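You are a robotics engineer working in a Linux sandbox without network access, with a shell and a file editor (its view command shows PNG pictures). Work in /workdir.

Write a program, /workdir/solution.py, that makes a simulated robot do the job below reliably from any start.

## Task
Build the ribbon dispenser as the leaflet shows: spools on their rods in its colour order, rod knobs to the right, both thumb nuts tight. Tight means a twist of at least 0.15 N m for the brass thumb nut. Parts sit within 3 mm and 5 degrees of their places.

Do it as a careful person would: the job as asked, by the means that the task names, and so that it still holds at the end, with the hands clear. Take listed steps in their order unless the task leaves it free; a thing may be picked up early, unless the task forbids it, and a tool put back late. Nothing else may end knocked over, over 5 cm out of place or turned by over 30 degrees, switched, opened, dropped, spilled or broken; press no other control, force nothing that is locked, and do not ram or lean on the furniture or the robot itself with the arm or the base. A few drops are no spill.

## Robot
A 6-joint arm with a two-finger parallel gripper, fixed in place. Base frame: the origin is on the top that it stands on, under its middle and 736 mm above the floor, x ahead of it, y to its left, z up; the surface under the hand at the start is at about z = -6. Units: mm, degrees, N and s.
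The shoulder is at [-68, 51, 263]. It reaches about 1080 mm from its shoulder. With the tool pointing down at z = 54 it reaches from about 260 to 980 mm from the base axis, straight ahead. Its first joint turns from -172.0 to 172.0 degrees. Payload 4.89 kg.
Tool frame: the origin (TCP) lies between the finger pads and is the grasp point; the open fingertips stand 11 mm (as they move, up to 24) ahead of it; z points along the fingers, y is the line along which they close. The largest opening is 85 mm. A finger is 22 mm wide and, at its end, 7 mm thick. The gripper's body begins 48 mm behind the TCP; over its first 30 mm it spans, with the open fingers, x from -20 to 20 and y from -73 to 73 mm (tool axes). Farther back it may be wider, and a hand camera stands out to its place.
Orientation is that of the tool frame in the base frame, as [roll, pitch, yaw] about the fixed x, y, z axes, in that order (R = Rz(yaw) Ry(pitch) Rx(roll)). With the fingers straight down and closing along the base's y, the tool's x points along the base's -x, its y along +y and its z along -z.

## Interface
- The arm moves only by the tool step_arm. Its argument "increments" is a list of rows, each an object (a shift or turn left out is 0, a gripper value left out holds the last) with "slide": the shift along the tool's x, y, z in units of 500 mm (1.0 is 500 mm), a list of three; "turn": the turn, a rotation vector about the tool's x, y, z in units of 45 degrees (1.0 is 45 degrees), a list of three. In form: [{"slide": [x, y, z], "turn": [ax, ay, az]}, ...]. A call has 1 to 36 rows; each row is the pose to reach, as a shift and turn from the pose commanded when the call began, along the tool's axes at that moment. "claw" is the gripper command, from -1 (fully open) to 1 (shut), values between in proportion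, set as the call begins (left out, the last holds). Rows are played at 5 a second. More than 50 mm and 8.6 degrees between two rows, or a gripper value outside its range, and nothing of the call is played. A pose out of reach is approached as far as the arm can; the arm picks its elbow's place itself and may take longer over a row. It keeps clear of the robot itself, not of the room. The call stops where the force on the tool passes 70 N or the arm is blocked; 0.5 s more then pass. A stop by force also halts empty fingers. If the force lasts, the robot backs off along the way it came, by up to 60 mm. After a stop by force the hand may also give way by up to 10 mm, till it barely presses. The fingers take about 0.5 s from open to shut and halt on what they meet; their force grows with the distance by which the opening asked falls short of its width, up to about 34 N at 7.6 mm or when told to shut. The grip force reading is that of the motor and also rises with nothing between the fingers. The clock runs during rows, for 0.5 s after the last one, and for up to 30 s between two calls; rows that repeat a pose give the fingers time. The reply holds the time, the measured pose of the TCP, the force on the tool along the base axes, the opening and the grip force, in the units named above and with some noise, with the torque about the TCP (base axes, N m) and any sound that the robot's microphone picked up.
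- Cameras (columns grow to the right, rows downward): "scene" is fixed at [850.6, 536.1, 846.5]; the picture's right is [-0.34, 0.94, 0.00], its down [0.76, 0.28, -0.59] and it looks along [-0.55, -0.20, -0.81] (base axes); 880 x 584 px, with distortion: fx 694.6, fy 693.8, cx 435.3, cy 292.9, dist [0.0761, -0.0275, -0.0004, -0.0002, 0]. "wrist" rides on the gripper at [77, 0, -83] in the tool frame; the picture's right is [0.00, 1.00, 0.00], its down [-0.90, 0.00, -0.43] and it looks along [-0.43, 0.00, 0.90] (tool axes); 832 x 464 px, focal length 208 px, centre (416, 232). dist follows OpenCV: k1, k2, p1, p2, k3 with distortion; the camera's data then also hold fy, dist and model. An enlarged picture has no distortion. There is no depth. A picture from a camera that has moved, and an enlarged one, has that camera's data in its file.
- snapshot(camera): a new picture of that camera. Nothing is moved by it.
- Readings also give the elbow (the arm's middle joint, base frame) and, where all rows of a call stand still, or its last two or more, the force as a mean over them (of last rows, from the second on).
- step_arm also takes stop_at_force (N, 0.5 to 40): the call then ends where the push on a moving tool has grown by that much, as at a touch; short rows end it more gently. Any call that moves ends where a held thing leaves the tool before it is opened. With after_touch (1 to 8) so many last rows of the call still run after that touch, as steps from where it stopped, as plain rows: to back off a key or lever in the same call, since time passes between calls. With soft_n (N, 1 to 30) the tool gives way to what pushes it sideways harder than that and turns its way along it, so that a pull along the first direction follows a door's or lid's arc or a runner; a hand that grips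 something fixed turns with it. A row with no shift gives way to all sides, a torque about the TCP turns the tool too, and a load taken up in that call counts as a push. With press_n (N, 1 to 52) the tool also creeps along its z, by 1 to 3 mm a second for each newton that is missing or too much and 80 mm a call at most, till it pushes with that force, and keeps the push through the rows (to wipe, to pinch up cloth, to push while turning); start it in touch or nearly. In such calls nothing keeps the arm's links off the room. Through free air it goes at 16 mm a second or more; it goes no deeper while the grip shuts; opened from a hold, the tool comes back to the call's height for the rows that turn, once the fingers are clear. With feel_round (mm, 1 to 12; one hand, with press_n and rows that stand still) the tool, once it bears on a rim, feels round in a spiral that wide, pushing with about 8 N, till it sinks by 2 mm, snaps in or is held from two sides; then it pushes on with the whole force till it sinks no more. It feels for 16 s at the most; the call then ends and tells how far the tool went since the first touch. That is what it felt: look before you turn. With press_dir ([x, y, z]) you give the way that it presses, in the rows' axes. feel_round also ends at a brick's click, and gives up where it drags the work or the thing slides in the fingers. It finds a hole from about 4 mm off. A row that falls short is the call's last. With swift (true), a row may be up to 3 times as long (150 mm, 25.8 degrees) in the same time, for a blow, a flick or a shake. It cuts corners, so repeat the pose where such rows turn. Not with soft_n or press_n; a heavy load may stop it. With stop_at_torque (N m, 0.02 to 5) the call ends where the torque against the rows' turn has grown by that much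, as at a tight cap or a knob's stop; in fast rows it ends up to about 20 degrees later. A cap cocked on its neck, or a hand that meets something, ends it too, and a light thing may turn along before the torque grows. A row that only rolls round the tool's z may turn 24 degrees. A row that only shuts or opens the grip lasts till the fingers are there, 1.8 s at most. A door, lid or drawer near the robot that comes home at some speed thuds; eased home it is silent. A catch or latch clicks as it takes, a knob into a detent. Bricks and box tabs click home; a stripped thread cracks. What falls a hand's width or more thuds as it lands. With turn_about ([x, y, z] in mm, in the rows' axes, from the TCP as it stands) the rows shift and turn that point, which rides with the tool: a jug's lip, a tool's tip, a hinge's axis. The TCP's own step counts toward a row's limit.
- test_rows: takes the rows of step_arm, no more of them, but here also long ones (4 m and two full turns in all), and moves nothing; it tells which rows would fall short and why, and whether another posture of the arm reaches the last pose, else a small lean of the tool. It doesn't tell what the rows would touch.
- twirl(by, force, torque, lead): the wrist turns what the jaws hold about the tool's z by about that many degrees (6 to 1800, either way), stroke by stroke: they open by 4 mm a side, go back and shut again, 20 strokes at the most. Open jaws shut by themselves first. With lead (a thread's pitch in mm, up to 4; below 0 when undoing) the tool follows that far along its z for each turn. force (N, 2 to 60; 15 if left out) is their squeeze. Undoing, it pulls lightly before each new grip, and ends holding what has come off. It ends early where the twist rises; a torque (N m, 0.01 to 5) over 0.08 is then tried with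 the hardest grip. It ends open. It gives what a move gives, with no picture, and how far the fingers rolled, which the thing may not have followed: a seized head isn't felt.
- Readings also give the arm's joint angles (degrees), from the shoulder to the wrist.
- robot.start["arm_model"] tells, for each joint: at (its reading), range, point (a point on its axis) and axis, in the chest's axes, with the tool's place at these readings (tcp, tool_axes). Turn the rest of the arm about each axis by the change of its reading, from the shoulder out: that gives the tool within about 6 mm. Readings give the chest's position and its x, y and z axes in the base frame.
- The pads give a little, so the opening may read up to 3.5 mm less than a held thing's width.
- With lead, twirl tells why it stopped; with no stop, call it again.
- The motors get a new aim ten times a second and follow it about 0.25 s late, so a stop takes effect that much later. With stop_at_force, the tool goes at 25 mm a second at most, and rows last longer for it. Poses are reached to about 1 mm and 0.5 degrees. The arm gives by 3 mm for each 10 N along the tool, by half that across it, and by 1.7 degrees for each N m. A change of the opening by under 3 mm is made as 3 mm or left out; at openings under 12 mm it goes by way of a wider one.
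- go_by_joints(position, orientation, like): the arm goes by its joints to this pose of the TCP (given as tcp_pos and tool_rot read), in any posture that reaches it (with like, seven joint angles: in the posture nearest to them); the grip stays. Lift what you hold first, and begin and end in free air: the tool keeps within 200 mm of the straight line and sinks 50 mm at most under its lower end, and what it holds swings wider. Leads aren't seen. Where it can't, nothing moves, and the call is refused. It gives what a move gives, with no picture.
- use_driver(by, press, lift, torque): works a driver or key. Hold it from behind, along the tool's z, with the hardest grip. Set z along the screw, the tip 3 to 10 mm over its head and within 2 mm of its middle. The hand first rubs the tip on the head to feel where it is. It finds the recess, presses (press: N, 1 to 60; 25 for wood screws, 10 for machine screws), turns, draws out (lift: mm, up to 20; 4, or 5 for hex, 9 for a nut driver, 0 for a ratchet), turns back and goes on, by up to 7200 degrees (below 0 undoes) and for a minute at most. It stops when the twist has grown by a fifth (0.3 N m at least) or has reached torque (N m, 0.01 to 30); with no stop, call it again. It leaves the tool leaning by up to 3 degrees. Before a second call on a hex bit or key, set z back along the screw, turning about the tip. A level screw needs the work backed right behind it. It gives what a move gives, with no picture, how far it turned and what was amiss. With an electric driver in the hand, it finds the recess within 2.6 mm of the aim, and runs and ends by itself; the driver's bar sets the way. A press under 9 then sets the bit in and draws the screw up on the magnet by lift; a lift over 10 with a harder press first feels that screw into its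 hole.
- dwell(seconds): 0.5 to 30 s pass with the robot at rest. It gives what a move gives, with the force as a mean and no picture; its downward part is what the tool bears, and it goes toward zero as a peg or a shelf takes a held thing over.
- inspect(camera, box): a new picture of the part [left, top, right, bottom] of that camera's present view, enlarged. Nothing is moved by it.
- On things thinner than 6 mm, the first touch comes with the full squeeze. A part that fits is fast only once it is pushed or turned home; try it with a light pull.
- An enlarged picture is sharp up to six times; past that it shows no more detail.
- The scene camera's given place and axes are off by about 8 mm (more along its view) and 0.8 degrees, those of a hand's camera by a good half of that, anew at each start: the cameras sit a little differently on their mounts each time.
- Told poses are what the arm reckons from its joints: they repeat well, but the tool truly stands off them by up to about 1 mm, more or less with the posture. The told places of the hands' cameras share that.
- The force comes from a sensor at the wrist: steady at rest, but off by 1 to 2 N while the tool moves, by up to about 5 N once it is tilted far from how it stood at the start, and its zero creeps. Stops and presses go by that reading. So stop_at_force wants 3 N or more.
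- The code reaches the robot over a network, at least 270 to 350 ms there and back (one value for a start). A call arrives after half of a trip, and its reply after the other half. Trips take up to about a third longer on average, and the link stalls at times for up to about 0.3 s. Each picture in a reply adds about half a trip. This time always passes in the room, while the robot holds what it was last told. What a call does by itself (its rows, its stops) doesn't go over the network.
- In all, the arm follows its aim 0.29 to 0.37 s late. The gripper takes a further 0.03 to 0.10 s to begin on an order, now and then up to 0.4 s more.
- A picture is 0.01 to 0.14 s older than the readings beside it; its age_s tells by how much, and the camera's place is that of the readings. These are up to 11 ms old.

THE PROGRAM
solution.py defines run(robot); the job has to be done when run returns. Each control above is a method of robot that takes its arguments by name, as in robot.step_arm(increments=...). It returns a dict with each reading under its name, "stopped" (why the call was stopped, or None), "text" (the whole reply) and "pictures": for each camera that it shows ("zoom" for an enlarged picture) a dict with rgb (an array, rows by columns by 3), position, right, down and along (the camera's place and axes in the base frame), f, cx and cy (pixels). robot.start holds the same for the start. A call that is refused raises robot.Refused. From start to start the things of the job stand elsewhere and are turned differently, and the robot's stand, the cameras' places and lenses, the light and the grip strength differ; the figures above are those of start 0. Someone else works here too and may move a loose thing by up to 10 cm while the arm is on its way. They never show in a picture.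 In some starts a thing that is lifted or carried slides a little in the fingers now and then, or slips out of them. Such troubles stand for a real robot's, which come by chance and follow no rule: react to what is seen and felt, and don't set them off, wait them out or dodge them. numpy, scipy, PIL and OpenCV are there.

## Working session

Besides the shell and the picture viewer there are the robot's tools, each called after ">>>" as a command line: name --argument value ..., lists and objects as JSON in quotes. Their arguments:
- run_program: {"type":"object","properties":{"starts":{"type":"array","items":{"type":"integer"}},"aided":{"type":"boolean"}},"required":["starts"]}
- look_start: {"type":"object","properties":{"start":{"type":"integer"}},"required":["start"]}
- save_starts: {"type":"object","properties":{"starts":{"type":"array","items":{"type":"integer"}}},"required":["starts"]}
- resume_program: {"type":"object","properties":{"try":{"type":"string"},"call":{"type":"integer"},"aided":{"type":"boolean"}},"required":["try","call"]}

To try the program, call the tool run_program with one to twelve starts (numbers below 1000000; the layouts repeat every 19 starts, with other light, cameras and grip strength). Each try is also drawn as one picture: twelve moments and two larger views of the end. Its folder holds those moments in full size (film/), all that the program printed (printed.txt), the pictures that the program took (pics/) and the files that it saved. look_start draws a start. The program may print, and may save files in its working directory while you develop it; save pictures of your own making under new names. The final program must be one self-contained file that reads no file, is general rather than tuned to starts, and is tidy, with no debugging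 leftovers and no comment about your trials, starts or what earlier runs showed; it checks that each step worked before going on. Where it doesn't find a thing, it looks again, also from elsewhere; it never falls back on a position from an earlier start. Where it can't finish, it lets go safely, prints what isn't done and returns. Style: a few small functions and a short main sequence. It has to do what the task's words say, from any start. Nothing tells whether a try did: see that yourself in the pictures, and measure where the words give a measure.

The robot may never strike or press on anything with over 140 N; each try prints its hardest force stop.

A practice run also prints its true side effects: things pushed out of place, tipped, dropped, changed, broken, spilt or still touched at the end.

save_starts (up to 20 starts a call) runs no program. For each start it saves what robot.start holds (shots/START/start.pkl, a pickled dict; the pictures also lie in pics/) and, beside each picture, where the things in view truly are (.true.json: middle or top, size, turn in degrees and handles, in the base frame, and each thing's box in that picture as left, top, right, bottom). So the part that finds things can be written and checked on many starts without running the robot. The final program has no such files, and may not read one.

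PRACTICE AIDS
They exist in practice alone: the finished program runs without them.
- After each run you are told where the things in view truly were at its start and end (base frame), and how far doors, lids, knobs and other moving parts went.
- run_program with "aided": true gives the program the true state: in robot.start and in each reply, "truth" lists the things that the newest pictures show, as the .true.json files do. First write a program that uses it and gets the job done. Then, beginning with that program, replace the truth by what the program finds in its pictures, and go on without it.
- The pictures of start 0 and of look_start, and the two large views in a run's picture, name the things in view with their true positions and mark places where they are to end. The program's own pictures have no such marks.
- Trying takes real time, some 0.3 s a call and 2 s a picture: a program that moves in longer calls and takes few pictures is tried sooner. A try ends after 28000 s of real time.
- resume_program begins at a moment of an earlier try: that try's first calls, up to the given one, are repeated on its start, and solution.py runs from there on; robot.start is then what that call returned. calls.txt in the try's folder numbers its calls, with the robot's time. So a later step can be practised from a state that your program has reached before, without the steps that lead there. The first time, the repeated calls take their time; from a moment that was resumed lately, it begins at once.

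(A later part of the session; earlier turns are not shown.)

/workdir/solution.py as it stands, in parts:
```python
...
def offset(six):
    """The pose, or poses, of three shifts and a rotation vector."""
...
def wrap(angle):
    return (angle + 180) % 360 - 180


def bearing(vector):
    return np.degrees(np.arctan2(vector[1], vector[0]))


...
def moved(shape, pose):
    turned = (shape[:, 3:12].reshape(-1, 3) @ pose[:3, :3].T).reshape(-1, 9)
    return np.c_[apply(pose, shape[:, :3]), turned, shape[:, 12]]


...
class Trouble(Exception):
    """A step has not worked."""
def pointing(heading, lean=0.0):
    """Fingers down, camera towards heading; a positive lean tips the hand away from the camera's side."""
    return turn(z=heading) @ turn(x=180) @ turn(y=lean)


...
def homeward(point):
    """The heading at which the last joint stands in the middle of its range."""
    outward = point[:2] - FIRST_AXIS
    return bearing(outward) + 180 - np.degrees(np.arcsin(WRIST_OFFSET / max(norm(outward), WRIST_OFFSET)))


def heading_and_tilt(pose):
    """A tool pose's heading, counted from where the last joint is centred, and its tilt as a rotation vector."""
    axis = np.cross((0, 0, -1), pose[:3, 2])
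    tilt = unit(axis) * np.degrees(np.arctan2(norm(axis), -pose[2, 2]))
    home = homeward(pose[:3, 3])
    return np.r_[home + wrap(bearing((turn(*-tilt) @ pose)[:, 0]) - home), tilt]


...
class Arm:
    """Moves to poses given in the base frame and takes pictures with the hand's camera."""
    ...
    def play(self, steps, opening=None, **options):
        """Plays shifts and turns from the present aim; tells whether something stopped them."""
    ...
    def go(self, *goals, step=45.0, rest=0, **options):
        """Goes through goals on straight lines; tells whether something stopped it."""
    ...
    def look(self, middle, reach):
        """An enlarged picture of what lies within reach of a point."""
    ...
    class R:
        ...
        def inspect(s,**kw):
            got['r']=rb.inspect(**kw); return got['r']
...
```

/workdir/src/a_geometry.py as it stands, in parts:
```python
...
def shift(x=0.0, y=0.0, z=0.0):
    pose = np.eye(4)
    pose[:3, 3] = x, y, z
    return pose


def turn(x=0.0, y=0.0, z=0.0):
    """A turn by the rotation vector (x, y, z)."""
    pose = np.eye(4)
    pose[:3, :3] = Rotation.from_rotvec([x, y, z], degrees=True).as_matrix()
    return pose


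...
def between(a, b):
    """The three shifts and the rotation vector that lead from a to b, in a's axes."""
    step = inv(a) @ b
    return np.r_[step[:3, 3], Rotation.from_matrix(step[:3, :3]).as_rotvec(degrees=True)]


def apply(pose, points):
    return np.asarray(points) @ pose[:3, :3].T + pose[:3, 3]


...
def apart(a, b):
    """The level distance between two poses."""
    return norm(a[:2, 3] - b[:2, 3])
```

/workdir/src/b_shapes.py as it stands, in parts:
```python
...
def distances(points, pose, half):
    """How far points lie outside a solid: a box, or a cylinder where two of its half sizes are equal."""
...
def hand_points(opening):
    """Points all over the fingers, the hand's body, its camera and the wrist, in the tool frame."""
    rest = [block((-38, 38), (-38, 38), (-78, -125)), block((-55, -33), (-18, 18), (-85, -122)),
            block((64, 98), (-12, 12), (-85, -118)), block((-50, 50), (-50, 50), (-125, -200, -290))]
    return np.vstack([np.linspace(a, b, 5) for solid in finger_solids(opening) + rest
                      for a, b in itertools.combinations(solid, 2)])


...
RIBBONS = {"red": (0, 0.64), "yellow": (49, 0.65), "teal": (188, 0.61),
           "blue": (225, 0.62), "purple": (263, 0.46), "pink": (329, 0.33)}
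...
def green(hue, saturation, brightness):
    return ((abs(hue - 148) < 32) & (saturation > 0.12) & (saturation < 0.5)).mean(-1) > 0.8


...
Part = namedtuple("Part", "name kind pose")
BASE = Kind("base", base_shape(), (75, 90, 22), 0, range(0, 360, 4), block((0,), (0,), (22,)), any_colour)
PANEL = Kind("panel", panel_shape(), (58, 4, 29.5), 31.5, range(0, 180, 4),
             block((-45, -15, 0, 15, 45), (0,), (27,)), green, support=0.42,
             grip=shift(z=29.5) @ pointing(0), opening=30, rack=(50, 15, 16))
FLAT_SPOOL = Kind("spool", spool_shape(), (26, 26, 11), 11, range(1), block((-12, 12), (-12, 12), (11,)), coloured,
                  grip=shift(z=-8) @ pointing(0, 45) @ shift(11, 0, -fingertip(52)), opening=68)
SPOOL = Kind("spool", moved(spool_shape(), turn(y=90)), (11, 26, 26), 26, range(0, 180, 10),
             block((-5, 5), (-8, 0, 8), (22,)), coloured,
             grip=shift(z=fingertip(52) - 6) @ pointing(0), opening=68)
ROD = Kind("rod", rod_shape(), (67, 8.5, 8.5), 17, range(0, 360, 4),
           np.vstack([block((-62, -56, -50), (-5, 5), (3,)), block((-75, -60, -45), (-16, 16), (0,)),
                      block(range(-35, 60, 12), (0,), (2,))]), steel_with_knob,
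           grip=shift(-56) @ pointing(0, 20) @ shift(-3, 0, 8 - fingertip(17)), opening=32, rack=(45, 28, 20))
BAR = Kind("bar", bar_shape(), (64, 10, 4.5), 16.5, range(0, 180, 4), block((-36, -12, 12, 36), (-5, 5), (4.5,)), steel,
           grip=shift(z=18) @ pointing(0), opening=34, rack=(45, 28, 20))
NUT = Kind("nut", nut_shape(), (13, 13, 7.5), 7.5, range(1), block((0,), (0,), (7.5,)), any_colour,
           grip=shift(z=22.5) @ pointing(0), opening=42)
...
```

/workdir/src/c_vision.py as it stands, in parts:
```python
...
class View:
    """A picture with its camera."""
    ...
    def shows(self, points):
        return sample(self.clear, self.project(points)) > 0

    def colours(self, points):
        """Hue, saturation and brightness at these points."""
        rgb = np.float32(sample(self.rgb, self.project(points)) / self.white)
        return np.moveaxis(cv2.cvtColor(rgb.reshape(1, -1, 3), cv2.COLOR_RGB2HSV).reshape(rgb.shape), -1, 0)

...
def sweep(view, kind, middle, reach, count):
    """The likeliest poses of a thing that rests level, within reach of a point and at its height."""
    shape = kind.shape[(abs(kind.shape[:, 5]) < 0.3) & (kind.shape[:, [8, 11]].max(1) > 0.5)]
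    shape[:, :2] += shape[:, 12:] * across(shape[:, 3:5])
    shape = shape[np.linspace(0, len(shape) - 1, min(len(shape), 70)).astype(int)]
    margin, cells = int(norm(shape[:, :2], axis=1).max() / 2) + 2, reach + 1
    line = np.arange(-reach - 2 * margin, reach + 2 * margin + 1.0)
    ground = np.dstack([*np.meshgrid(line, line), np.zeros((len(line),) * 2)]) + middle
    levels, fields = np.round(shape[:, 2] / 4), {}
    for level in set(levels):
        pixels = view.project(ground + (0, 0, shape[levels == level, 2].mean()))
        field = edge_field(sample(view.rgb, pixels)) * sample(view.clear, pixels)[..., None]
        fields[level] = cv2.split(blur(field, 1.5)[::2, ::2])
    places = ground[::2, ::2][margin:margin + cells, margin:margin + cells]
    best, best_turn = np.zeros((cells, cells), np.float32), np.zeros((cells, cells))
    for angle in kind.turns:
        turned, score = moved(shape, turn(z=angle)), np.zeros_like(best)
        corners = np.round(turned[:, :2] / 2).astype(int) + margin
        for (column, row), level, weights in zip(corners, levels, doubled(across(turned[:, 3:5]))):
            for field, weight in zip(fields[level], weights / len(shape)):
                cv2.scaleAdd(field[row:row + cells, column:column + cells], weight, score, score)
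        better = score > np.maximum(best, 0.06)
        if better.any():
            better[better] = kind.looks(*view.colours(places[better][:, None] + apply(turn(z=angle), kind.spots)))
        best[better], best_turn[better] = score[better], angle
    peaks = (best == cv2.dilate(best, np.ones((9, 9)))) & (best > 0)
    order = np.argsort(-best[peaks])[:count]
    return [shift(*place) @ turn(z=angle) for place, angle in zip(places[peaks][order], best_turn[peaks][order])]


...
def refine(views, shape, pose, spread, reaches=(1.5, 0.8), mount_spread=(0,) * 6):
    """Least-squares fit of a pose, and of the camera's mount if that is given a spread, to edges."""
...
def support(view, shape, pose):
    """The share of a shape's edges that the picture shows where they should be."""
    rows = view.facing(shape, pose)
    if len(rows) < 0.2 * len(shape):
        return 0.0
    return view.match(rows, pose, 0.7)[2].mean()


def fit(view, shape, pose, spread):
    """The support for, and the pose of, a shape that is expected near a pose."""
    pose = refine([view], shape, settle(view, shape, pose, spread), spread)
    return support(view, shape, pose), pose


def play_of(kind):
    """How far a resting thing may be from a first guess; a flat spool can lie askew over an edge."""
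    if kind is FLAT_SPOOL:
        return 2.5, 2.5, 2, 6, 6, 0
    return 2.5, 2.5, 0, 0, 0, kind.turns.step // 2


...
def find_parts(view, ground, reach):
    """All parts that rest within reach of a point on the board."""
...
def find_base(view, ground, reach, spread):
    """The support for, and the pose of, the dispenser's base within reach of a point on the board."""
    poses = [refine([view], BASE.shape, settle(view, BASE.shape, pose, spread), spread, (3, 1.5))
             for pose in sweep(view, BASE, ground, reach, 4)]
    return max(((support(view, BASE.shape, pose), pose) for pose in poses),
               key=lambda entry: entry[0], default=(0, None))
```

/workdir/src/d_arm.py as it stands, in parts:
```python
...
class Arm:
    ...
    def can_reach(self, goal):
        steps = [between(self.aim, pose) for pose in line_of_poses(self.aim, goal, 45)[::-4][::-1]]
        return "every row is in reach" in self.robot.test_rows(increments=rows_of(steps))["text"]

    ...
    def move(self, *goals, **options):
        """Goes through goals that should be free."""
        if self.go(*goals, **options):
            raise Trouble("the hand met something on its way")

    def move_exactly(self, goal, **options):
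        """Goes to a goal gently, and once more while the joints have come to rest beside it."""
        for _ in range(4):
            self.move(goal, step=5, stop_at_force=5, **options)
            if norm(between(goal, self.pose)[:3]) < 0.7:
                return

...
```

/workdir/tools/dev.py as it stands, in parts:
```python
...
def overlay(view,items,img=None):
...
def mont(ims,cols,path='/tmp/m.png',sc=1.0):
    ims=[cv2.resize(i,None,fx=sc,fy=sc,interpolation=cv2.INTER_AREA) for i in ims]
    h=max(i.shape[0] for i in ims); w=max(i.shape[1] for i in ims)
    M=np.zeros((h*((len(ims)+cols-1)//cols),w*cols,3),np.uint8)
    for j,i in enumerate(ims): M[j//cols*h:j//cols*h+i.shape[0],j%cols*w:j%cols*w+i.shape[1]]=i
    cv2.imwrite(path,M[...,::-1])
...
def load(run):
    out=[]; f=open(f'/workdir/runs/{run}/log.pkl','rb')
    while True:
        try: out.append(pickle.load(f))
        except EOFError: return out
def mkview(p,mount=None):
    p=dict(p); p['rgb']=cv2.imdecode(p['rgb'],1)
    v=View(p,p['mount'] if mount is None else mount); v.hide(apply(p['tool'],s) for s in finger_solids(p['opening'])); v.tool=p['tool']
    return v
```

```bash
cd /workdir && cat > /tmp/t4.py <<'E'
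exec(open('/workdir/tools/dev.py').read())
CAL=pickle.load(open('/tmp/cal.pkl','rb')); ims=[]
for s in (2,3,5,11,13,15,16,18):
    L=load(f'016_start{s}'); m,T=CAL[s]; T=T@shift(z=0.8); v=mkview(L[5],m)
    c=sweep(v,PANEL,apply(T,(-190,-40,31.5)),180,7)
    fs=[fit(v,PANEL.shape,T@shift(x,60,31.5)@turn(z=90),play_of(PANEL)) for x in (-200,-145)]
    print(s,len(c),v.white,*[f'{u:.2f} {v.colours(apply(p,PANEL.spots))[0].round()} {v.colours(apply(p,PANEL.spots))[1]}' for u,p in fs])
E
python3 /tmp/t4.py
```

```text
2 2 [1.06 1.02 0.93] 0.53 [164. 167. 170. 167. 167.] [0.3  0.28 0.29 0.29 0.3 ] 0.50 [165. 174. 166. 168. 164.] [0.28 0.29 0.31 0.28 0.28]
3 4 [1.04 1.02 0.95] 0.56 [165. 166. 161. 162. 161.] [0.29 0.28 0.25 0.27 0.29] 0.55 [169. 164. 166. 164. 160.] [0.28 0.28 0.27 0.28 0.29]
5 3 [1.08 1.02 0.9 ] 0.60 [159. 153. 157. 158. 160.] [0.27 0.27 0.26 0.27 0.27] 0.59 [149. 150. 156. 158. 160.] [0.3  0.29 0.27 0.27 0.27]
11 2 [1.11 1.   0.89] 0.50 [148. 147. 150. 153. 154.] [0.28 0.27 0.26 0.26 0.27] 0.55 [145. 144. 149. 155. 152.] [0.28 0.28 0.28 0.27 0.26]
13 2 [1.04 1.   0.97] 0.54 [162. 158. 159. 158. 157.] [0.3  0.3  0.26 0.28 0.29] 0.52 [165. 159. 157. 160. 156.] [0.29 0.29 0.29 0.27 0.29]
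15 4 [0.98 0.97 1.05] 0.50 [154. 153. 153. 155. 154.] [0.33 0.32 0.31 0.31 0.33] 0.57 [152. 155. 156. 155. 157.] [0.33 0.32 0.32 0.32 0.32]
16 4 [1.06 0.98 0.96] 0.59 [164. 163. 163. 166. 164.] [0.28 0.27 0.28 0.27 0.27] 0.60 [160. 163. 163. 165. 162.] [0.32 0.28 0.29 0.27 0.27]
18 2 [1.07 1.01 0.92] 0.65 [165. 164. 159. 163. 161.] [0.34 0.33 0.31 0.31 0.3 ] 0.49 [167. 164. 160. 158. 158.] [0.35 0.35 0.34 0.3  0.29]
```

```bash
cd /workdir && sed -i 's/abs(hue - 148) < 32/abs(hue - 160) < 32/' src/b_shapes.py && cat > /tmp/t4.py <<'E'
exec(open('/workdir/tools/dev.py').read())
CAL=pickle.load(open('/tmp/cal.pkl','rb')); ims=[]
for s in (13,18):
    L=load(f'016_start{s}'); m,T=CAL[s]; T=T@shift(z=0.8); v=mkview(L[5],m)
    c=sweep(v,PANEL,apply(T,(-190,-40,31.5)),180,7)
    fs=[fit(v,PANEL.shape,p,play_of(PANEL)) for p in c]
    print([between(T,p)[[0,1,5]].round() for p in c],[(u,between(T,p)) for u,p in fs])
    for j in range(8,len(L)):
        w=mkview(L[j],m)
        if abs(L[j]['opening']-30)<1:
            x=between(T,w.tool)[0]
            u,p=fit(w,PANEL.shape,T@shift(x,60,31.5)@turn(z=90),play_of(PANEL)); print(u,between(T,p)); ims.append(overlay(w,[(PANEL.shape,p)])[:,250:582]); ims.append(w.rgb[:,250:582])
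mont(ims,4)
E
python3 /tmp/t4.py
```

```text
[array([-200.,   60.,   90.]), array([-199.,   46.,   90.])] [(np.float64(0.5348837209302325), array([-199.87,   60.84,   31.5 ,    0.  ,    0.  ,   90.19])), (np.float64(0.3780487804878049), array([-199.79,   48.26,   31.5 ,    0.  ,    0.  ,   91.23]))]
0.8170731707317073 [-145.15   60.16   31.5     0.      0.     90.13]
[array([-200.,   60.,   88.])] [(np.float64(0.6511627906976745), array([-199.7 ,   59.63,   31.5 ,    0.  ,    0.  ,   90.29]))]
0.9038461538461539 [-144.9    59.29   31.5     0.      0.     90.15]
```

View /tmp/m.png

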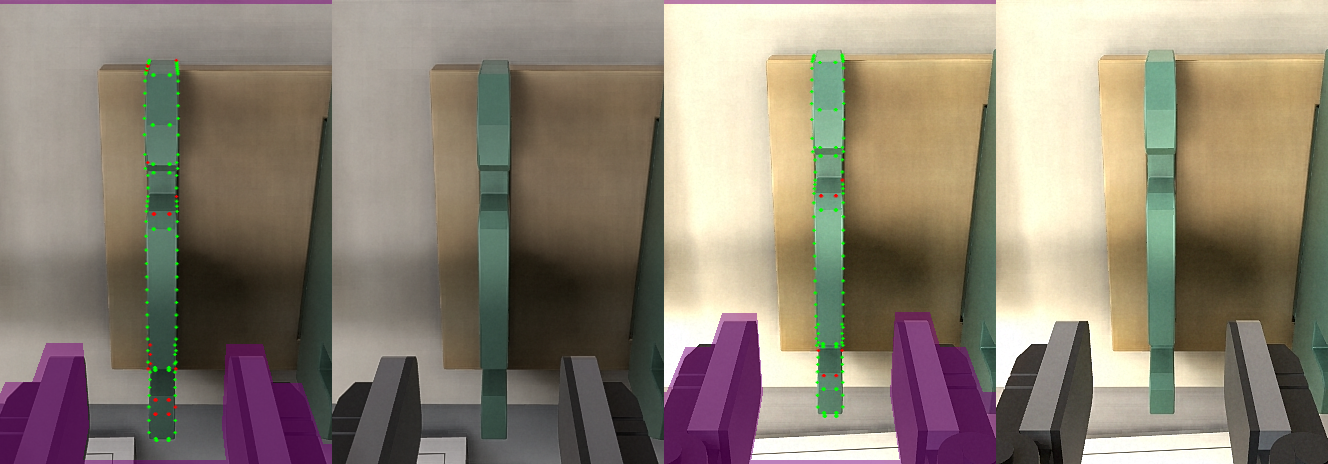

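```bash
cd /workdir && sed -i 's/np.maximum(best, 0.06)/np.maximum(best, 0.035)/' src/c_vision.py && python3 /tmp/t3.py | grep -o -e '^[0-9]* [0-9.]*' -e 'panel [^a-z]*' | paste - -
cat > src/e_bench.py <<'E'


# ---------------------------------------------------------------- the bench

TRAVEL_HEIGHT = 140.0
LOOKOUTS = (-190, -30), (0, -100), (190, -30), (290, -110), (290, 40), (0, 40), (-260, 20), (-230, -150)
STUDS = shift(-50, -70), shift(50, -70)
LEAFLET = shift(0, 330), (260, 150, 270)


def gaze(target, distance, swing=0.0, lean=15.0):
    """A tool pose from which the camera has a target in view."""
    return shift(*target[:3, 3]) @ pointing(homeward(target) + swing, lean) @ shift(0.6 * lean - 35, 0, 83 - distance)


def levelled(pose):
    return shift(*pose[:3, 3]) @ turn(z=bearing(pose[:, 0]))


class Bench:
    """What the robot knows of the work: where the dispenser and the parts are, and what the hand holds."""

    def __init__(self, robot):
        self.arm = Arm(robot)
        self.board = self.base = None       # the dispenser's frame, as first seen and now
        self.loose, self.racks = [], []
        self.built = []                     # poses in the dispenser's frame
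        self.held = self.source = None      # the part with its pose in the tool frame, and where it lay
        self.overview = None

    def on_board(self, pose):
        return shift(z=self.board[2, 3] - pose[2, 3]) @ levelled(pose)

    def solids(self):
        """The parts that are not in the hand, as poses and half sizes."""
        return ([(part.pose, part.kind.half) for part in self.loose]
                + [(self.base @ part.pose, part.kind.half) for part in self.built])

    def clearance(self, points, own=None):
        """How near points come to anything but the board and the part at own."""
        solids = [solid for solid in self.solids() if own is None or apart(solid[0], own) > 10]
        solids += [*self.racks, (self.base, BASE.half), (self.board @ LEAFLET[0], LEAFLET[1])]
        solids += [(self.base @ stud, (7, 7, 50)) for stud in STUDS]
        return min(distances(points, *solid).min() for solid in solids)

    def travel(self, goal, **options):
        """Goes up, across and down to a goal."""
        height = max(self.board[2, 3] + TRAVEL_HEIGHT, min(self.arm.aim[2, 3], goal[2, 3]))
        corners = [shift(z=height - pose[2, 3]) @ pose for pose in (self.arm.aim, goal) if pose[2, 3] < height - 1]
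        self.arm.move(*corners, goal, **options)

    def sight_base(self):
        """Finds the base roughly with the scene camera, and takes the hand over it, high above the leaflet."""
        height, width = self.arm.robot.start["pictures"]["scene"]["rgb"].shape[:2]
        self.arm.move(shift(z=380 - self.arm.aim[2, 3]) @ self.arm.aim, opening=85)
        for swing in (0, 35, -70):
            self.arm.move(turn(z=swing) @ self.arm.aim)
            view = View(self.arm.robot.inspect(camera="scene", box=[0, 0, width, height])["pictures"]["zoom"])
            share, pose = find_base(view, np.array([400.0, 0, 0]), 600, (5, 5, 6, 0, 0, 2))
            if share > 0.8:
                self.board = self.base = pose
                return self.arm.move(shift(z=380 - pose[2, 3]) @ gaze(pose, 83, -90, 0))
        raise Trouble("the base is not in sight")

    def calibrate(self):
        """Finds the base and the true mount of the hand's camera from five views of the base."""
        middle, views, poses = self.base @ shift(z=22), [], []
        for swing, lean in ((-90, 0), (-90, 35), (0, 0), (90, 35), (90, 0)):
            self.arm.move(gaze(middle, 200, swing, lean))
            views.append(self.arm.look(middle, 130))
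            share, pose = find_base(views[-1], self.base[:3, 3], 120, (5, 5, 8, 1, 1, 2))
            if share < 0.6:
                raise Trouble("the base is not where it was seen")
            poses.append(pose)
        terms = np.vstack([np.c_[np.eye(3), -view.pose[:3, :3]] for view in views])
        places = np.linalg.lstsq(terms, np.concatenate([pose[:3, 3] for pose in poses]), rcond=None)[0]
        for view in views:
            view.pose = view.pose @ shift(*places[3:])
        pose = refine(views, BASE.shape, shift(*places[:3]) @ turn(z=bearing(poses[-1][:, 0])),
                      (5, 5, 5, 0, 0, 2), (4, 2, 1, 0.7), (5, 5, 5, 1, 1, 1))
        if min(support(view, BASE.shape, pose) for view in views) < 0.72:
            self.base = levelled(poses[-1])
            raise Trouble("the views of the base do not agree")
        self.board = self.base = pose
        self.arm.mount = inv(views[0].told) @ views[0].pose

    def survey(self, spot):
        """Looks down on a spot; notes and returns the loose parts round it."""
        ground = self.on_board(spot)
        self.travel(gaze(ground, 340), opening=85)
        view = self.overview = self.arm.look(ground, 180)
        seen = [part for part in find_parts(view, ground[:3, 3], 180)
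                if distances(self.on_board(part.pose)[:3, 3], self.base, BASE.half) > 0]

        def outdated(old):
            gone = apart(old.pose, ground) < 150 and view.shows(apply(old.pose, old.kind.shape[:, :3])).all()
            return gone or any(apart(old.pose, new.pose) < 22 or old.name == new.name in RIBBONS for new in seen)

        self.loose = seen + [part for part in self.loose if not outdated(part)]
        for part in seen:
            if part.kind.rack and all(apart(part.pose, rack) > 10 for rack, _ in self.racks):
                self.racks.append((self.on_board(part.pose), part.kind.rack))
        return seen

    def locate(self, name):
        """Looks for a part where it was last seen, then all over the board."""
        known = sorted((part.pose for part in self.loose if part.name == name), key=lambda pose: apart(pose, self.base))
        for spot in known + [self.board @ shift(*place) for place in LOOKOUTS]:
            if self.arm.can_reach(gaze(self.on_board(spot), 340)):
                found = [part for part in self.survey(spot) if part.name == name]
                if found:
                    return min(found, key=lambda part: apart(part.pose, spot))
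        raise Trouble("the part is not to be found")

    def look_at_base(self):
        """Measures the base afresh, as it is loose."""
        view = self.arm.look(self.base @ shift(z=22), 125)
        view.screens = self.solids() + ([(self.arm.pose @ self.held.pose, self.held.kind.half)] if self.held else [])
        share, pose = fit(view, BASE.shape, self.on_board(self.base), (1.5, 1.5, 0.4, 0, 0, 0.7))
        if share < 0.6:
            raise Trouble("the base is not where it was")
        self.base = pose
E
cat > src/f_handling.py <<'E'


# ---------------------------------------------------------------- handling

FEELERS = (0, 0), (0.9, 0), (-0.9, 0), (0, 0.9), (0, -0.9)


def best_reachable(arm, choices):
    """Of (merit, tool pose, choice) entries, the best choice that the arm reaches."""
    for merit, tool, choice in sorted(choices, key=lambda entry: -entry[0])[:30]:
        if abs(heading_and_tilt(tool)[0] - homeward(tool)) < 160 and arm.can_reach(tool):
            return choice
    raise Trouble("there is no room for the hand")


def choose_grip(bench, part, heading):
    """The part, turned by its symmetry so that its grip has room and lies near a heading."""
    kind, choices = part.kind, []
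    points = hand_points(kind.opening)
    for angle in range(0, 360, max(kind.turns.stop, 10)):
        pose = part.pose @ turn(z=angle)
        tool = levelled(pose) @ kind.grip
        room = bench.clearance(apply(tool, points), part.pose)
        detour = abs(wrap(bearing(pose[:, 0]) - bearing(bench.base[:, 0]) - heading))
        if room > 0:
            choices.append((min(room, 10) - detour / 45 - 20 * abs(pose[2, 1]), tool, part._replace(pose=pose)))
    return best_reachable(bench.arm, choices)


def close_look(bench, part):
    """The part's pose as seen from just above it."""
    view = bench.arm.look(part.pose, max(part.kind.half) + 25)
    view.screens = bench.solids()
    share, pose = fit(view, part.kind.shape, part.pose, play_of(part.kind))
    if share < part.kind.support or apart(pose, part.pose) > 9:
        raise Trouble("the part is not where it was")
    return pose


def pick(bench, part):
    """Takes a part and lifts it."""
    arm, kind = bench.arm, part.kind
    bench.travel(shift(z=60) @ levelled(part.pose) @ kind.grip, opening=kind.opening)
    pose = close_look(bench, part)
    arm.move_exactly(shift(z=50) @ levelled(pose) @ kind.grip)
    arm.move_exactly(levelled(pose) @ kind.grip)
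    arm.grip(0)
    bench.source = pose
    slack = between(inv(kind.grip), inv(arm.pose) @ pose) * (1, 0, 1, 0, 1, 0)
    bench.held = part._replace(pose=inv(kind.grip) @ offset(slack))
    check_hold(bench)
    arm.move(shift(z=40) @ arm.aim, step=15)
    check_hold(bench)
    bench.loose = [other for other in bench.loose if apart(other.pose, pose) > 15]


def check_hold(bench):
    if abs(bench.arm.opening - 2 * bench.held.kind.half[1]) > 3.5:
        bench.held = None
        raise Trouble("the part is not in the fingers")


def look_at_held(bench):
    """Measures how the part sits in the fingers, in which it may have slid."""
    check_hold(bench)
    tool, held = bench.arm.pose, bench.held
    view = bench.arm.look(tool @ held.pose, max(held.kind.half) + 20)
    shape = moved(held.kind.shape, held.pose)
    share, pose = fit(view, shape, tool, (0.5, 0.3, 0.3, 0, 0.4, 0))
    slid_share, slid_pose = fit(view, shape, tool, (4, 0.3, 4, 0, 6, 0))
    if slid_share > share + 0.06:
        share, pose = slid_share, slid_pose
    if share < 0.45:
        raise Trouble("the part has slid too far in the fingers")
    bench.held = held._replace(pose=inv(tool) @ pose @ held.pose)


def carry(bench, pose):
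    """Takes the held part to a pose in free air."""
    bench.travel(pose @ inv(bench.held.pose))
    look_at_held(bench)


def lower(bench, pose, force):
    """Lowers the held part till it touches; tells how far it then is above a pose."""
    if not bench.arm.go(shift(z=-4 - force / 2) @ pose @ inv(bench.held.pose), step=2, stop_at_force=force):
        raise Trouble("nothing is felt under the part")
    return (bench.arm.pose @ bench.held.pose - pose)[2, 3]


def insert(bench, place, depth, force):
    """Lets the held part down into or onto what takes it, feeling round where it catches."""
    for feeler in FEELERS:
        pose = bench.base @ shift(*feeler) @ place
        bench.arm.move_exactly(shift(z=depth + 3) @ pose @ inv(bench.held.pose))
        if lower(bench, pose, force) < 2:
            return
    raise Trouble("the part does not go in")


def release(bench, spread=8):
    """Opens the fingers a little and draws them back."""
    arm = bench.arm
    arm.grip(min(arm.opening + spread, 85))
    bench.held = None
    arm.move(arm.aim @ shift(z=-60), step=12)


def confirm(bench, part):
    """Checks by eye that a part sits at its place in the dispenser."""
    pose = bench.base @ part.pose
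    view = bench.arm.look(pose, max(part.kind.half) + 25)
    view.screens = bench.solids()
    share, seen = fit(view, part.kind.shape, pose, (1.5, 1.5, 0.7, 1, 1, 1))
    error = between(pose, seen)
    if share < 0.4 or norm(error[:3]) > 3.5 or norm(error[3:]) > 5:
        raise Trouble("the part does not sit at its place")
    bench.built.append(part._replace(pose=part.pose @ offset(error)))


def let_go(bench):
    """Puts what the hand holds back where it lay, and lifts the hand clear."""
    arm = bench.arm
    if bench.held:
        try:
            carry(bench, shift(z=45) @ bench.source)
            arm.move_exactly(shift(z=30) @ bench.source @ inv(bench.held.pose))
            lower(bench, bench.source, 4)
        except Trouble as trouble:
            print(f"Putting the part back: {trouble}.")
    release(bench)
E
cat > src/g_steps.py <<'E'


# ---------------------------------------------------------------- the leaflet's steps

ROWS = {47: ("teal", "purple", "blue"), -13: ("pink", "red", "yellow")}    # by y, from left to right
SPOOL_LANES = (-18, -24.5), (5, -1.5), (23, 22.5)                          # x on the way down and at rest
ROD_PATH = ((40, 51, 15), (32, 50.8, 15), (27, 50.6, 15), (22, 51, 8), (12, 50, 7), (4, 50.2, 5),
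            (-12, 49.9, 3.7), (-19, 50.1, 3), (-30, 53.8, 0), (-65.5, 53.8, 0), (-61, 53.8, 0))   # tip: x, z, slope
THREAD_PITCH, TIGHT = 1.0, 0.24


def get_bearings(bench):
    if bench.base is None:
        bench.sight_base()
    bench.calibrate()
    for place in LOOKOUTS[2::-1]:
        bench.survey(bench.board @ shift(*place))


def fit_panel(bench, x):
    place = shift(x, 17, 37.5) @ turn(z=270)
    pick(bench, choose_grip(bench, bench.locate("panel"), 270))
    carry(bench, bench.base @ shift(z=30) @ place)
    bench.look_at_base()
    insert(bench, place, 14, 8)
    release(bench)
    confirm(bench, Part("panel", PANEL, place))


def standing_place(bench, spool):
    """A free pose on the board where a spool can stand on its rim, so that it could only roll along the board."""
    grip = turn(y=90) @ FLAT_SPOOL.grip
    points = np.vstack([apply(grip, hand_points(SPOOL.opening)), apply(SPOOL.grip, hand_points(SPOOL.opening)),
                        SPOOL.shape[:, :3]])
    choices = []
    for x, y, heading in itertools.product(range(-240, 241, 20), range(-150, -49, 20), (270, 90)):
        pose = bench.board @ shift(x, y, SPOOL.height) @ turn(z=heading)
        if apart(pose, spool.pose) < 150 and bench.overview.shows(apply(pose, SPOOL.shape[:, :3])).all():
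            room = bench.clearance(apply(pose, points), spool.pose)
            if room > 3:
                choices.append((min(room, 15) - apart(pose, spool.pose) / 30, pose @ grip, pose))
    return best_reachable(bench.arm, choices)


def stand_up(bench, spool):
    """Stands a flat spool on its rim."""
    pose = standing_place(bench, spool)
    pick(bench, choose_grip(bench, spool, 90))
    carry(bench, shift(z=25) @ pose @ turn(y=90))
    bench.arm.move_exactly(shift(z=6) @ pose @ turn(y=90) @ inv(bench.held.pose))
    if abs(lower(bench, pose @ turn(y=90), 4)) > 4:
        raise Trouble("the spool does not stand on the board")
    release(bench, 14)
    bench.loose.append(Part(spool.name, SPOOL, pose))
    return bench.loose[-1]


def fit_spool(bench, colour, lane, y):
    arm, spool = bench.arm, bench.locate(colour)
    if spool.kind is FLAT_SPOOL:
        spool = stand_up(bench, spool)
    pick(bench, choose_grip(bench, spool, 180))
    tipped = turn(z=180) @ turn(x=-15 if y < 0 else 0)
    carry(bench, bench.base @ shift(lane[0], y, 108) @ tipped)
    bench.look_at_base()
    for x, z in ((lane[0], 103), (lane[0], 52), (lane[1], 51)):
        arm.move_exactly(bench.base @ shift(x, y, z) @ tipped @ inv(bench.held.pose))
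    if lower(bench, bench.base @ shift(lane[1], y, 48) @ tipped, 4) > 3:
        raise Trouble("the spool does not sit in the cradle")
    release(bench, 5.5)
    confirm(bench, Part(colour, SPOOL, shift(lane[1], y, 48)))


def fit_rod(bench, y):
    def tip_at(x, z, slope):
        return bench.base @ shift(x, y, z) @ turn(z=180) @ turn(y=slope) @ shift(-ROD.half[0])

    arm = bench.arm
    pick(bench, choose_grip(bench, bench.locate("rod"), 180))
    carry(bench, shift(8, 0, 30) @ tip_at(*ROD_PATH[0]))
    bench.look_at_base()
    arm.move_exactly(shift(z=25) @ tip_at(*ROD_PATH[0]) @ inv(bench.held.pose))
    for point in ROD_PATH:
        if arm.go(tip_at(*point) @ inv(bench.held.pose), step=3, stop_at_force=3.5):
            raise Trouble("the rod catches")
    lower(bench, tip_at(ROD_PATH[-1][0], 53, 0), 3)
    release(bench)
    confirm(bench, Part("rod", ROD, shift(5, y, 53) @ turn(z=180)))


def fit_bar(bench):
    place = shift(0, -70, 34.5) @ turn(z=180)
    pick(bench, choose_grip(bench, bench.locate("bar"), 180))
    carry(bench, bench.base @ shift(z=35) @ place)
    bench.look_at_base()
    insert(bench, place, 20, 5)
    release(bench)
    confirm(bench, Part("bar", BAR, place))


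def roll(arm, angle, step, sink=0.0, **options):
    """Turns the tool about its own z."""
    count = int(np.ceil(abs(angle) / step))
    return arm.play(np.linspace(np.zeros(6), (0, 0, sink, 0, 0, angle), count + 1)[1:], **options)


def twist(arm):
    """The torque that the hand holds against the nut."""
    readings = []
    for _ in range(3):
        arm.play(np.zeros((1, 6)))
        readings.append(arm.reply["ft_torque"][2])
    return np.median(readings)


def screw_down(arm, start):
    """Runs a nut down in strokes, each from the same heading, then tightens it by degrees."""
    sunk, stroke = 0.0, 270

    def grip_afresh():
        arm.grip(31)
        roll(arm, heading_and_tilt(arm.aim)[0] - heading_and_tilt(start)[0], 24)
        arm.move(shift(z=-sunk) @ start)
        arm.grip(0)

    for _ in range(14):
        stopped = roll(arm, stroke, 15, THREAD_PITCH * stroke / 360, stop_at_torque=0.1)
        sunk += THREAD_PITCH * (heading_and_tilt(start)[0] - heading_and_tilt(arm.pose)[0]) / 360
        grip_afresh()
        if stopped:
            for _ in range(20):
                roll(arm, 3, 3)
                if twist(arm) > TIGHT:
                    return
            grip_afresh()
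    raise Trouble("the nut does not get tight")


def fit_nut(bench, stud):
    place = stud @ shift(z=46.5)
    place = place @ turn(z=homeward(bench.base @ place) + 138 - bearing(bench.base[:, 0]))
    pick(bench, choose_grip(bench, bench.locate("nut"), bearing(place[:, 0])))
    carry(bench, bench.base @ shift(z=30) @ place)
    bench.look_at_base()
    insert(bench, shift(z=6) @ place, 5, 4)
    screw_down(bench.arm, bench.arm.pose)
    release(bench, 5.5)
    confirm(bench, Part("nut", NUT, place))


def steps():
    yield "finding the base", get_bearings, ()
    yield "left panel", fit_panel, (-40.5,)
    yield "right panel", fit_panel, (40.5,)
    for y, colours in ROWS.items():
        for colour, lane in zip(colours, SPOOL_LANES):
            yield f"{colour} spool", fit_spool, (colour, lane, y)
        yield f"rod of the {colours[0]} spool's row", fit_rod, (y,)
    yield "guide bar", fit_bar, ()
    yield "left nut", fit_nut, (STUDS[0],)
    yield "right nut", fit_nut, (STUDS[1],)


def attempt(bench, title, step, arguments):
    """Tries a step a few times; tells whether it worked."""
    for _ in range(3):
        try:
            step(bench, *arguments)
            return True
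        except Trouble as trouble:
            print(f"{title}: {trouble}.")
            let_go(bench)
    return False


def run(robot):
    bench, todo = Bench(robot), list(steps())
    while todo and attempt(bench, *todo[0]):
        todo.pop(0)
    if bench.base is not None:
        bench.travel(gaze(bench.base, 340), opening=85)
    print("Not done: " + ", ".join(title for title, *_ in todo) if todo else "The dispenser is built.")
E
cat > src/x_debug.py <<'E'


# ---- debug
import pickle, sys
np.set_printoptions(suppress=True,precision=1,linewidth=200)
LOG=[]; DBG={'bench':None,'calls':0}
def note(*a):
    with open('debug.txt','a') as f: print(*a,file=f)
def dump(p):
    with open('log.pkl','ab') as f: pickle.dump(p,f)
def W(pose):
    b=DBG['bench']; B=np.eye(4) if b is None or b.board is None else b.board
    return inv(B)@pose
def who(n=2):
    f=sys._getframe(n); out=[]
    while f and f.f_code.co_name not in('attempt','run'):
        if f.f_code.co_name[0] not in '_<' and f.f_code.co_name not in('go','move'): out.append(f.f_code.co_name)
        f=f.f_back
    return '<'.join(out[:2])
class Spy:
    def __init__(s,r): s.r=r; s.last=None
    def __getattr__(s,n):
        a=getattr(s.r,n)
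        if n in('start','Refused'): return a
        def _f(**k):
            s.last=a(**k); DBG['calls']+=1
            if n=='test_rows' and 'every row is in reach' not in s.last['text']: note('  test_rows',who(),s.last['text'][:160].replace('\n',' '))
            return s.last
        return _f
_binit=Bench.__init__
def _dinit(self,robot):
    DBG['bench']=self; self.board=None; _binit(self,Spy(robot))
Bench.__init__=_dinit
_look=Arm.look
def _dlook(self,*a,**k):
    v=_look(self,*a,**k); r=self.robot.last
    p=dict(r['pictures']['zoom']); p.update(tool=self.pose,opening=self.opening,mount=self.mount,truth=r.get('truth'),board=DBG['bench'].board,held=DBG['bench'].held and DBG['bench'].held.pose)
    p['rgb']=cv2.imencode('.png',p['rgb'])[1]
    v.number=len(LOG); v.truth=r.get('truth'); LOG.append(0); dump(p)
    return v
Arm.look=_dlook
_fit=fit
def fit(view,shape,pose,spread):
    u,q=_fit(view,shape,pose,spread); w=who()
    if 'find_parts' in w or not hasattr(view,'number'): return u,q
    dump(dict(fit=view.number,shape=np.float32(shape),pose=q,prior=pose,screens=view.screens,who=w))
    c=q@DBG['bench'].held.pose if 'held' in w else q
    if 'base' in w.split('<')[0]: c=c@shift(z=25)
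    t=''
    if view.truth:
        th=min(view.truth,key=lambda t:norm(np.array(t['centre'])-c[:3,3]))
        t=f"-true {th['name'][:10]} {W(c)[:3,3]-W(shift(*th['centre']))[:3,3]} tilt {th['tilt']}"
    note(f'  FIT v{view.number} {w} {u:.2f}',W(c)[:3,3],'d',between(pose,q),t)
    return u,q
_play=Arm.play
def _dplay(self,steps,*a,**k):
    try: return _play(self,steps,*a,**k)
    finally:
        r=self.reply; p=W(self.pose); R=W(np.eye(4))[:3,:3]
        extra=[l for l in r['text'].split('\n') if l.split(':')[0] not in ('time','tcp_pos','tool_rot','ft_force','ft_torque','opening','finger_force','joint angles','elbow','chest position','chest axes',"joints allow a turn about the tool's z of",'mean force','stops so far') and 'changed by as much' not in l]
        note(f"    #{DBG['calls']} t{r['time']:.0f}",who(),p[:3,3],'F',R@r['ft_force'],f"Tz {r['ft_torque'][2]}",'op',r['opening'],'STOP' if r['stopped'] else '',*[e[:150] for e in extra])
Arm.play=_dplay
_survey=Bench.survey
def _dsurvey(self,spot):
    seen=_survey(self,spot)
    note(f'  SURVEY v{self.overview.number}',*[f"{p.name}{'^' if p.kind is SPOOL else ''}{W(p.pose)[:2,3].round().astype(int)}" for p in seen])
    return seen
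Bench.survey=_dsurvey
_attempt=attempt
def attempt(bench,title,*a):
    note('STEP',title); return _attempt(bench,title,*a)
_print=print
def print(*a,**k):
    _print(*a,**k)
    if 'file' not in k: note('PRINT',*a)
E
cat > tools/build.sh <<'E'
#!/bin/bash
cd /workdir; if [ "$1" = final ]; then cat src/[a-w]_*.py > solution.py; else cat src/[a-x]_*.py > solution.py; fi; python3 -m pyflakes solution.py 2>/dev/null; python3 -c "import solution"; rm -rf __pycache__; wc -l solution.py
E
chmod +x tools/build.sh; tools/build.sh
```

```text
2 7.1	panel 0.53(-200,58,90) 0.48(-145,59,90) 
3 7.1	panel 0.56(-200,60,90) 0.55(-145,60,90) 
5 7.1	panel 0.60(-201,63,90) 0.59(-145,63,90) 
11 7.2	panel 0.55(-145,60,90) 0.50(-200,59,90) 
13 7.3	panel 0.53(-200,61,90) 0.50(-145,61,90) 
15 7.1	panel 0.57(-145,61,90) 0.50(-200,62,90) 
16 7.4	panel 0.60(-145,60,90) 0.58(-200,60,90) 
18 6.9	panel 0.65(-200,60,90) 
1107 solution.py
```

>>> run_program --starts '[2,3]' --aided true

```text
start 2: the program ran to its end; ended at 296 s after 145 calls; force stops 0; side effects: none; picture: runs/017_start2/film.png
truly, at the start (base frame, mm): green side panel middle [134.0, 360.0, 36.0], turned 43.0 degrees; green side panel middle [174.0, 397.0, 36.0], turned 43.0 degrees; spool rod middle [391.0, 588.0, 22.0], turned -137.0 degrees; spool rod middle [431.0, 626.0, 22.0], turned -137.0 degrees; pink ribbon spool middle [194.0, 252.0, 16.0], turned 43.0 degrees; red ribbon spool middle [543.0, 558.0, 16.0], turned 43.0 degrees; yellow ribbon spool middle [503.0, 417.0, 16.0], turned 154.0 degrees; teal ribbon spool middle [294.0, 173.0, 16.0], turned -9.0 degrees; purple ribbon spool middle [474.0, 494.0, 16.0], turned 43.0 degrees; blue ribbon spool middle [275.0, 291.0, 16.0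], turned 18.0 degrees; guide bar middle [469.0, 667.0, 21.0], turned 133.0 degrees; brass thumb nut middle [372.0, 333.0, 12.0], turned -105.0 degrees; brass thumb nut middle [443.0, 333.0, 12.0], turned -145.0 degrees; cream work board middle [338.0, 434.0, 10.0], turned 43.0 degrees; dispenser base middle [321.0, 453.0, 30.0], turned 43.0 degrees
truly, at the end (base frame, mm): green side panel middle [338.0, 492.0, 42.0], turned 43.0 degrees; green side panel middle [279.0, 437.0, 42.0], turned 43.0 degrees; spool rod middle [391.0, 588.0, 22.0], turned -137.0 degrees; spool rod middle [431.0, 626.0, 22.0], turned -137.0 degrees; pink ribbon spool middle [194.0, 252.0, 16.0], turned 43.0 degrees; red ribbon spool middle [543.0, 558.0, 16.0], turned 43.0 degrees; yellow ribbon spool middle [503.0, 417.0, 16.0], turned 154.0 degrees; teal ribbon spool middle [271.0, 470.0, 53.0], turned 135.0 degrees; purple ribbon spool middle [474.0, 494.0, 16.0], turned 43.0 degrees; blue ribbon spool middle [275.0, 291.0, 16.0], turned 18.0 degrees; guide bar middle [469.0, 667.0, 21.0], turned 133.0 degrees; brass thumb nut middle [372.0, 333.0, 12.0], turned -105.0 degrees; brass thumb nut middle [443.0, 333.0, 12.0], turned -145.0 degrees; dispenser base middle [321.0, 453.0, 30.0], turned 43.0 degrees; cream work board middle [338.0, 434.0, 10.0], turned 43.0 degrees; leaflet middle [174.0, 695.0, 131.0], turned 42.0 degrees
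teal spool: the part does not sit at its place.
teal spool: the part is not to be found.
teal spool: the part is not to be found.
Not done: teal spool, purple spool, blue spool, rod of the teal spool's row, pink spool, red spool, yellow spool, rod of the pink spool's row, guide bar, left nut, right nut

start 3: the program ran to its end; ended at 288 s after 142 calls; force stops 0; side effects: none; picture: runs/017_start3/film.png
truly, at the start (base frame, mm): green side panel middle [330.0, 178.0, 36.0], turned 3.0 degrees; green side panel middle [385.0, 181.0, 36.0], turned 3.0 degrees; spool rod middle [674.0, 186.0, 21.0], turned -177.0 degrees; spool rod middle [729.0, 188.0, 21.0], turned -177.0 degrees; pink ribbon spool middle [305.0, 57.0, 15.0], turned 3.0 degrees; red ribbon spool middle [771.0, 64.0, 15.0], turned 3.0 degrees; yellow ribbon spool middle [675.0, -25.0, 15.0], turned 3.0 degrees; teal ribbon spool middle [404.0, -55.0, 15.0], turned 42.0 degrees; purple ribbon spool middle [676.0, 60.0, 15.0], turned 3.0 degrees; blue ribbon spool middle [384.0, 77.0, 15.0], turned 168.0 degrees; guide bar middle [784.0, 195.0, 21.0], turned 93.0 degrees; brass thumb nut middle [504.0, -13.0, 12.0], turned -156.0 degrees; brass thumb nut middle [593.0, 12.0, 12.0], turned 175.0 degrees
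truly, at the end (base frame, mm): green side panel middle [572.0, 147.0, 42.0], turned 3.0 degrees; green side panel middle [491.0, 143.0, 42.0], turned 3.0 degrees; spool rod middle [674.0, 186.0, 21.0], turned -177.0 degrees; spool rod middle [729.0, 188.0, 21.0], turned -177.0 degrees; pink ribbon spool middle [305.0, 57.0, 15.0], turned 3.0 degrees; red ribbon spool middle [771.0, 64.0, 15.0], turned 3.0 degrees; yellow ribbon spool middle [675.0, -25.0, 15.0], turned 3.0 degrees; teal ribbon spool middle [506.0, 175.0, 52.0], turned 93.0 degrees; purple ribbon spool middle [676.0, 60.0, 15.0], turned 3.0 degrees; blue ribbon spool middle [384.0, 77.0, 15.0], turned 168.0 degrees; guide bar middle [784.0, 195.0, 21.0], turned 93.0 degrees; brass thumb nut middle [504.0, -13.0, 12.0], turned -156.0 degrees; brass thumb nut middle [593.0, 12.0, 12.0], turned 175.0 degrees; dispenser base middle [532.0, 128.0, 29.0], turned 3.0 degrees; cream work board middle [534.0, 103.0, 9.0], turned 3.0 degrees; leaflet middle [474.0, 399.0, 131.0], turned 5.0 degrees
teal spool: the part does not sit at its place.
teal spool: the part is not to be found.
teal spool: the part is not to be found.
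Not done: teal spool, purple spool, blue spool, rod of the teal spool's row, pink spool, red spool, yellow spool, rod of the pink spool's row, guide bar, left nut, right nut
```

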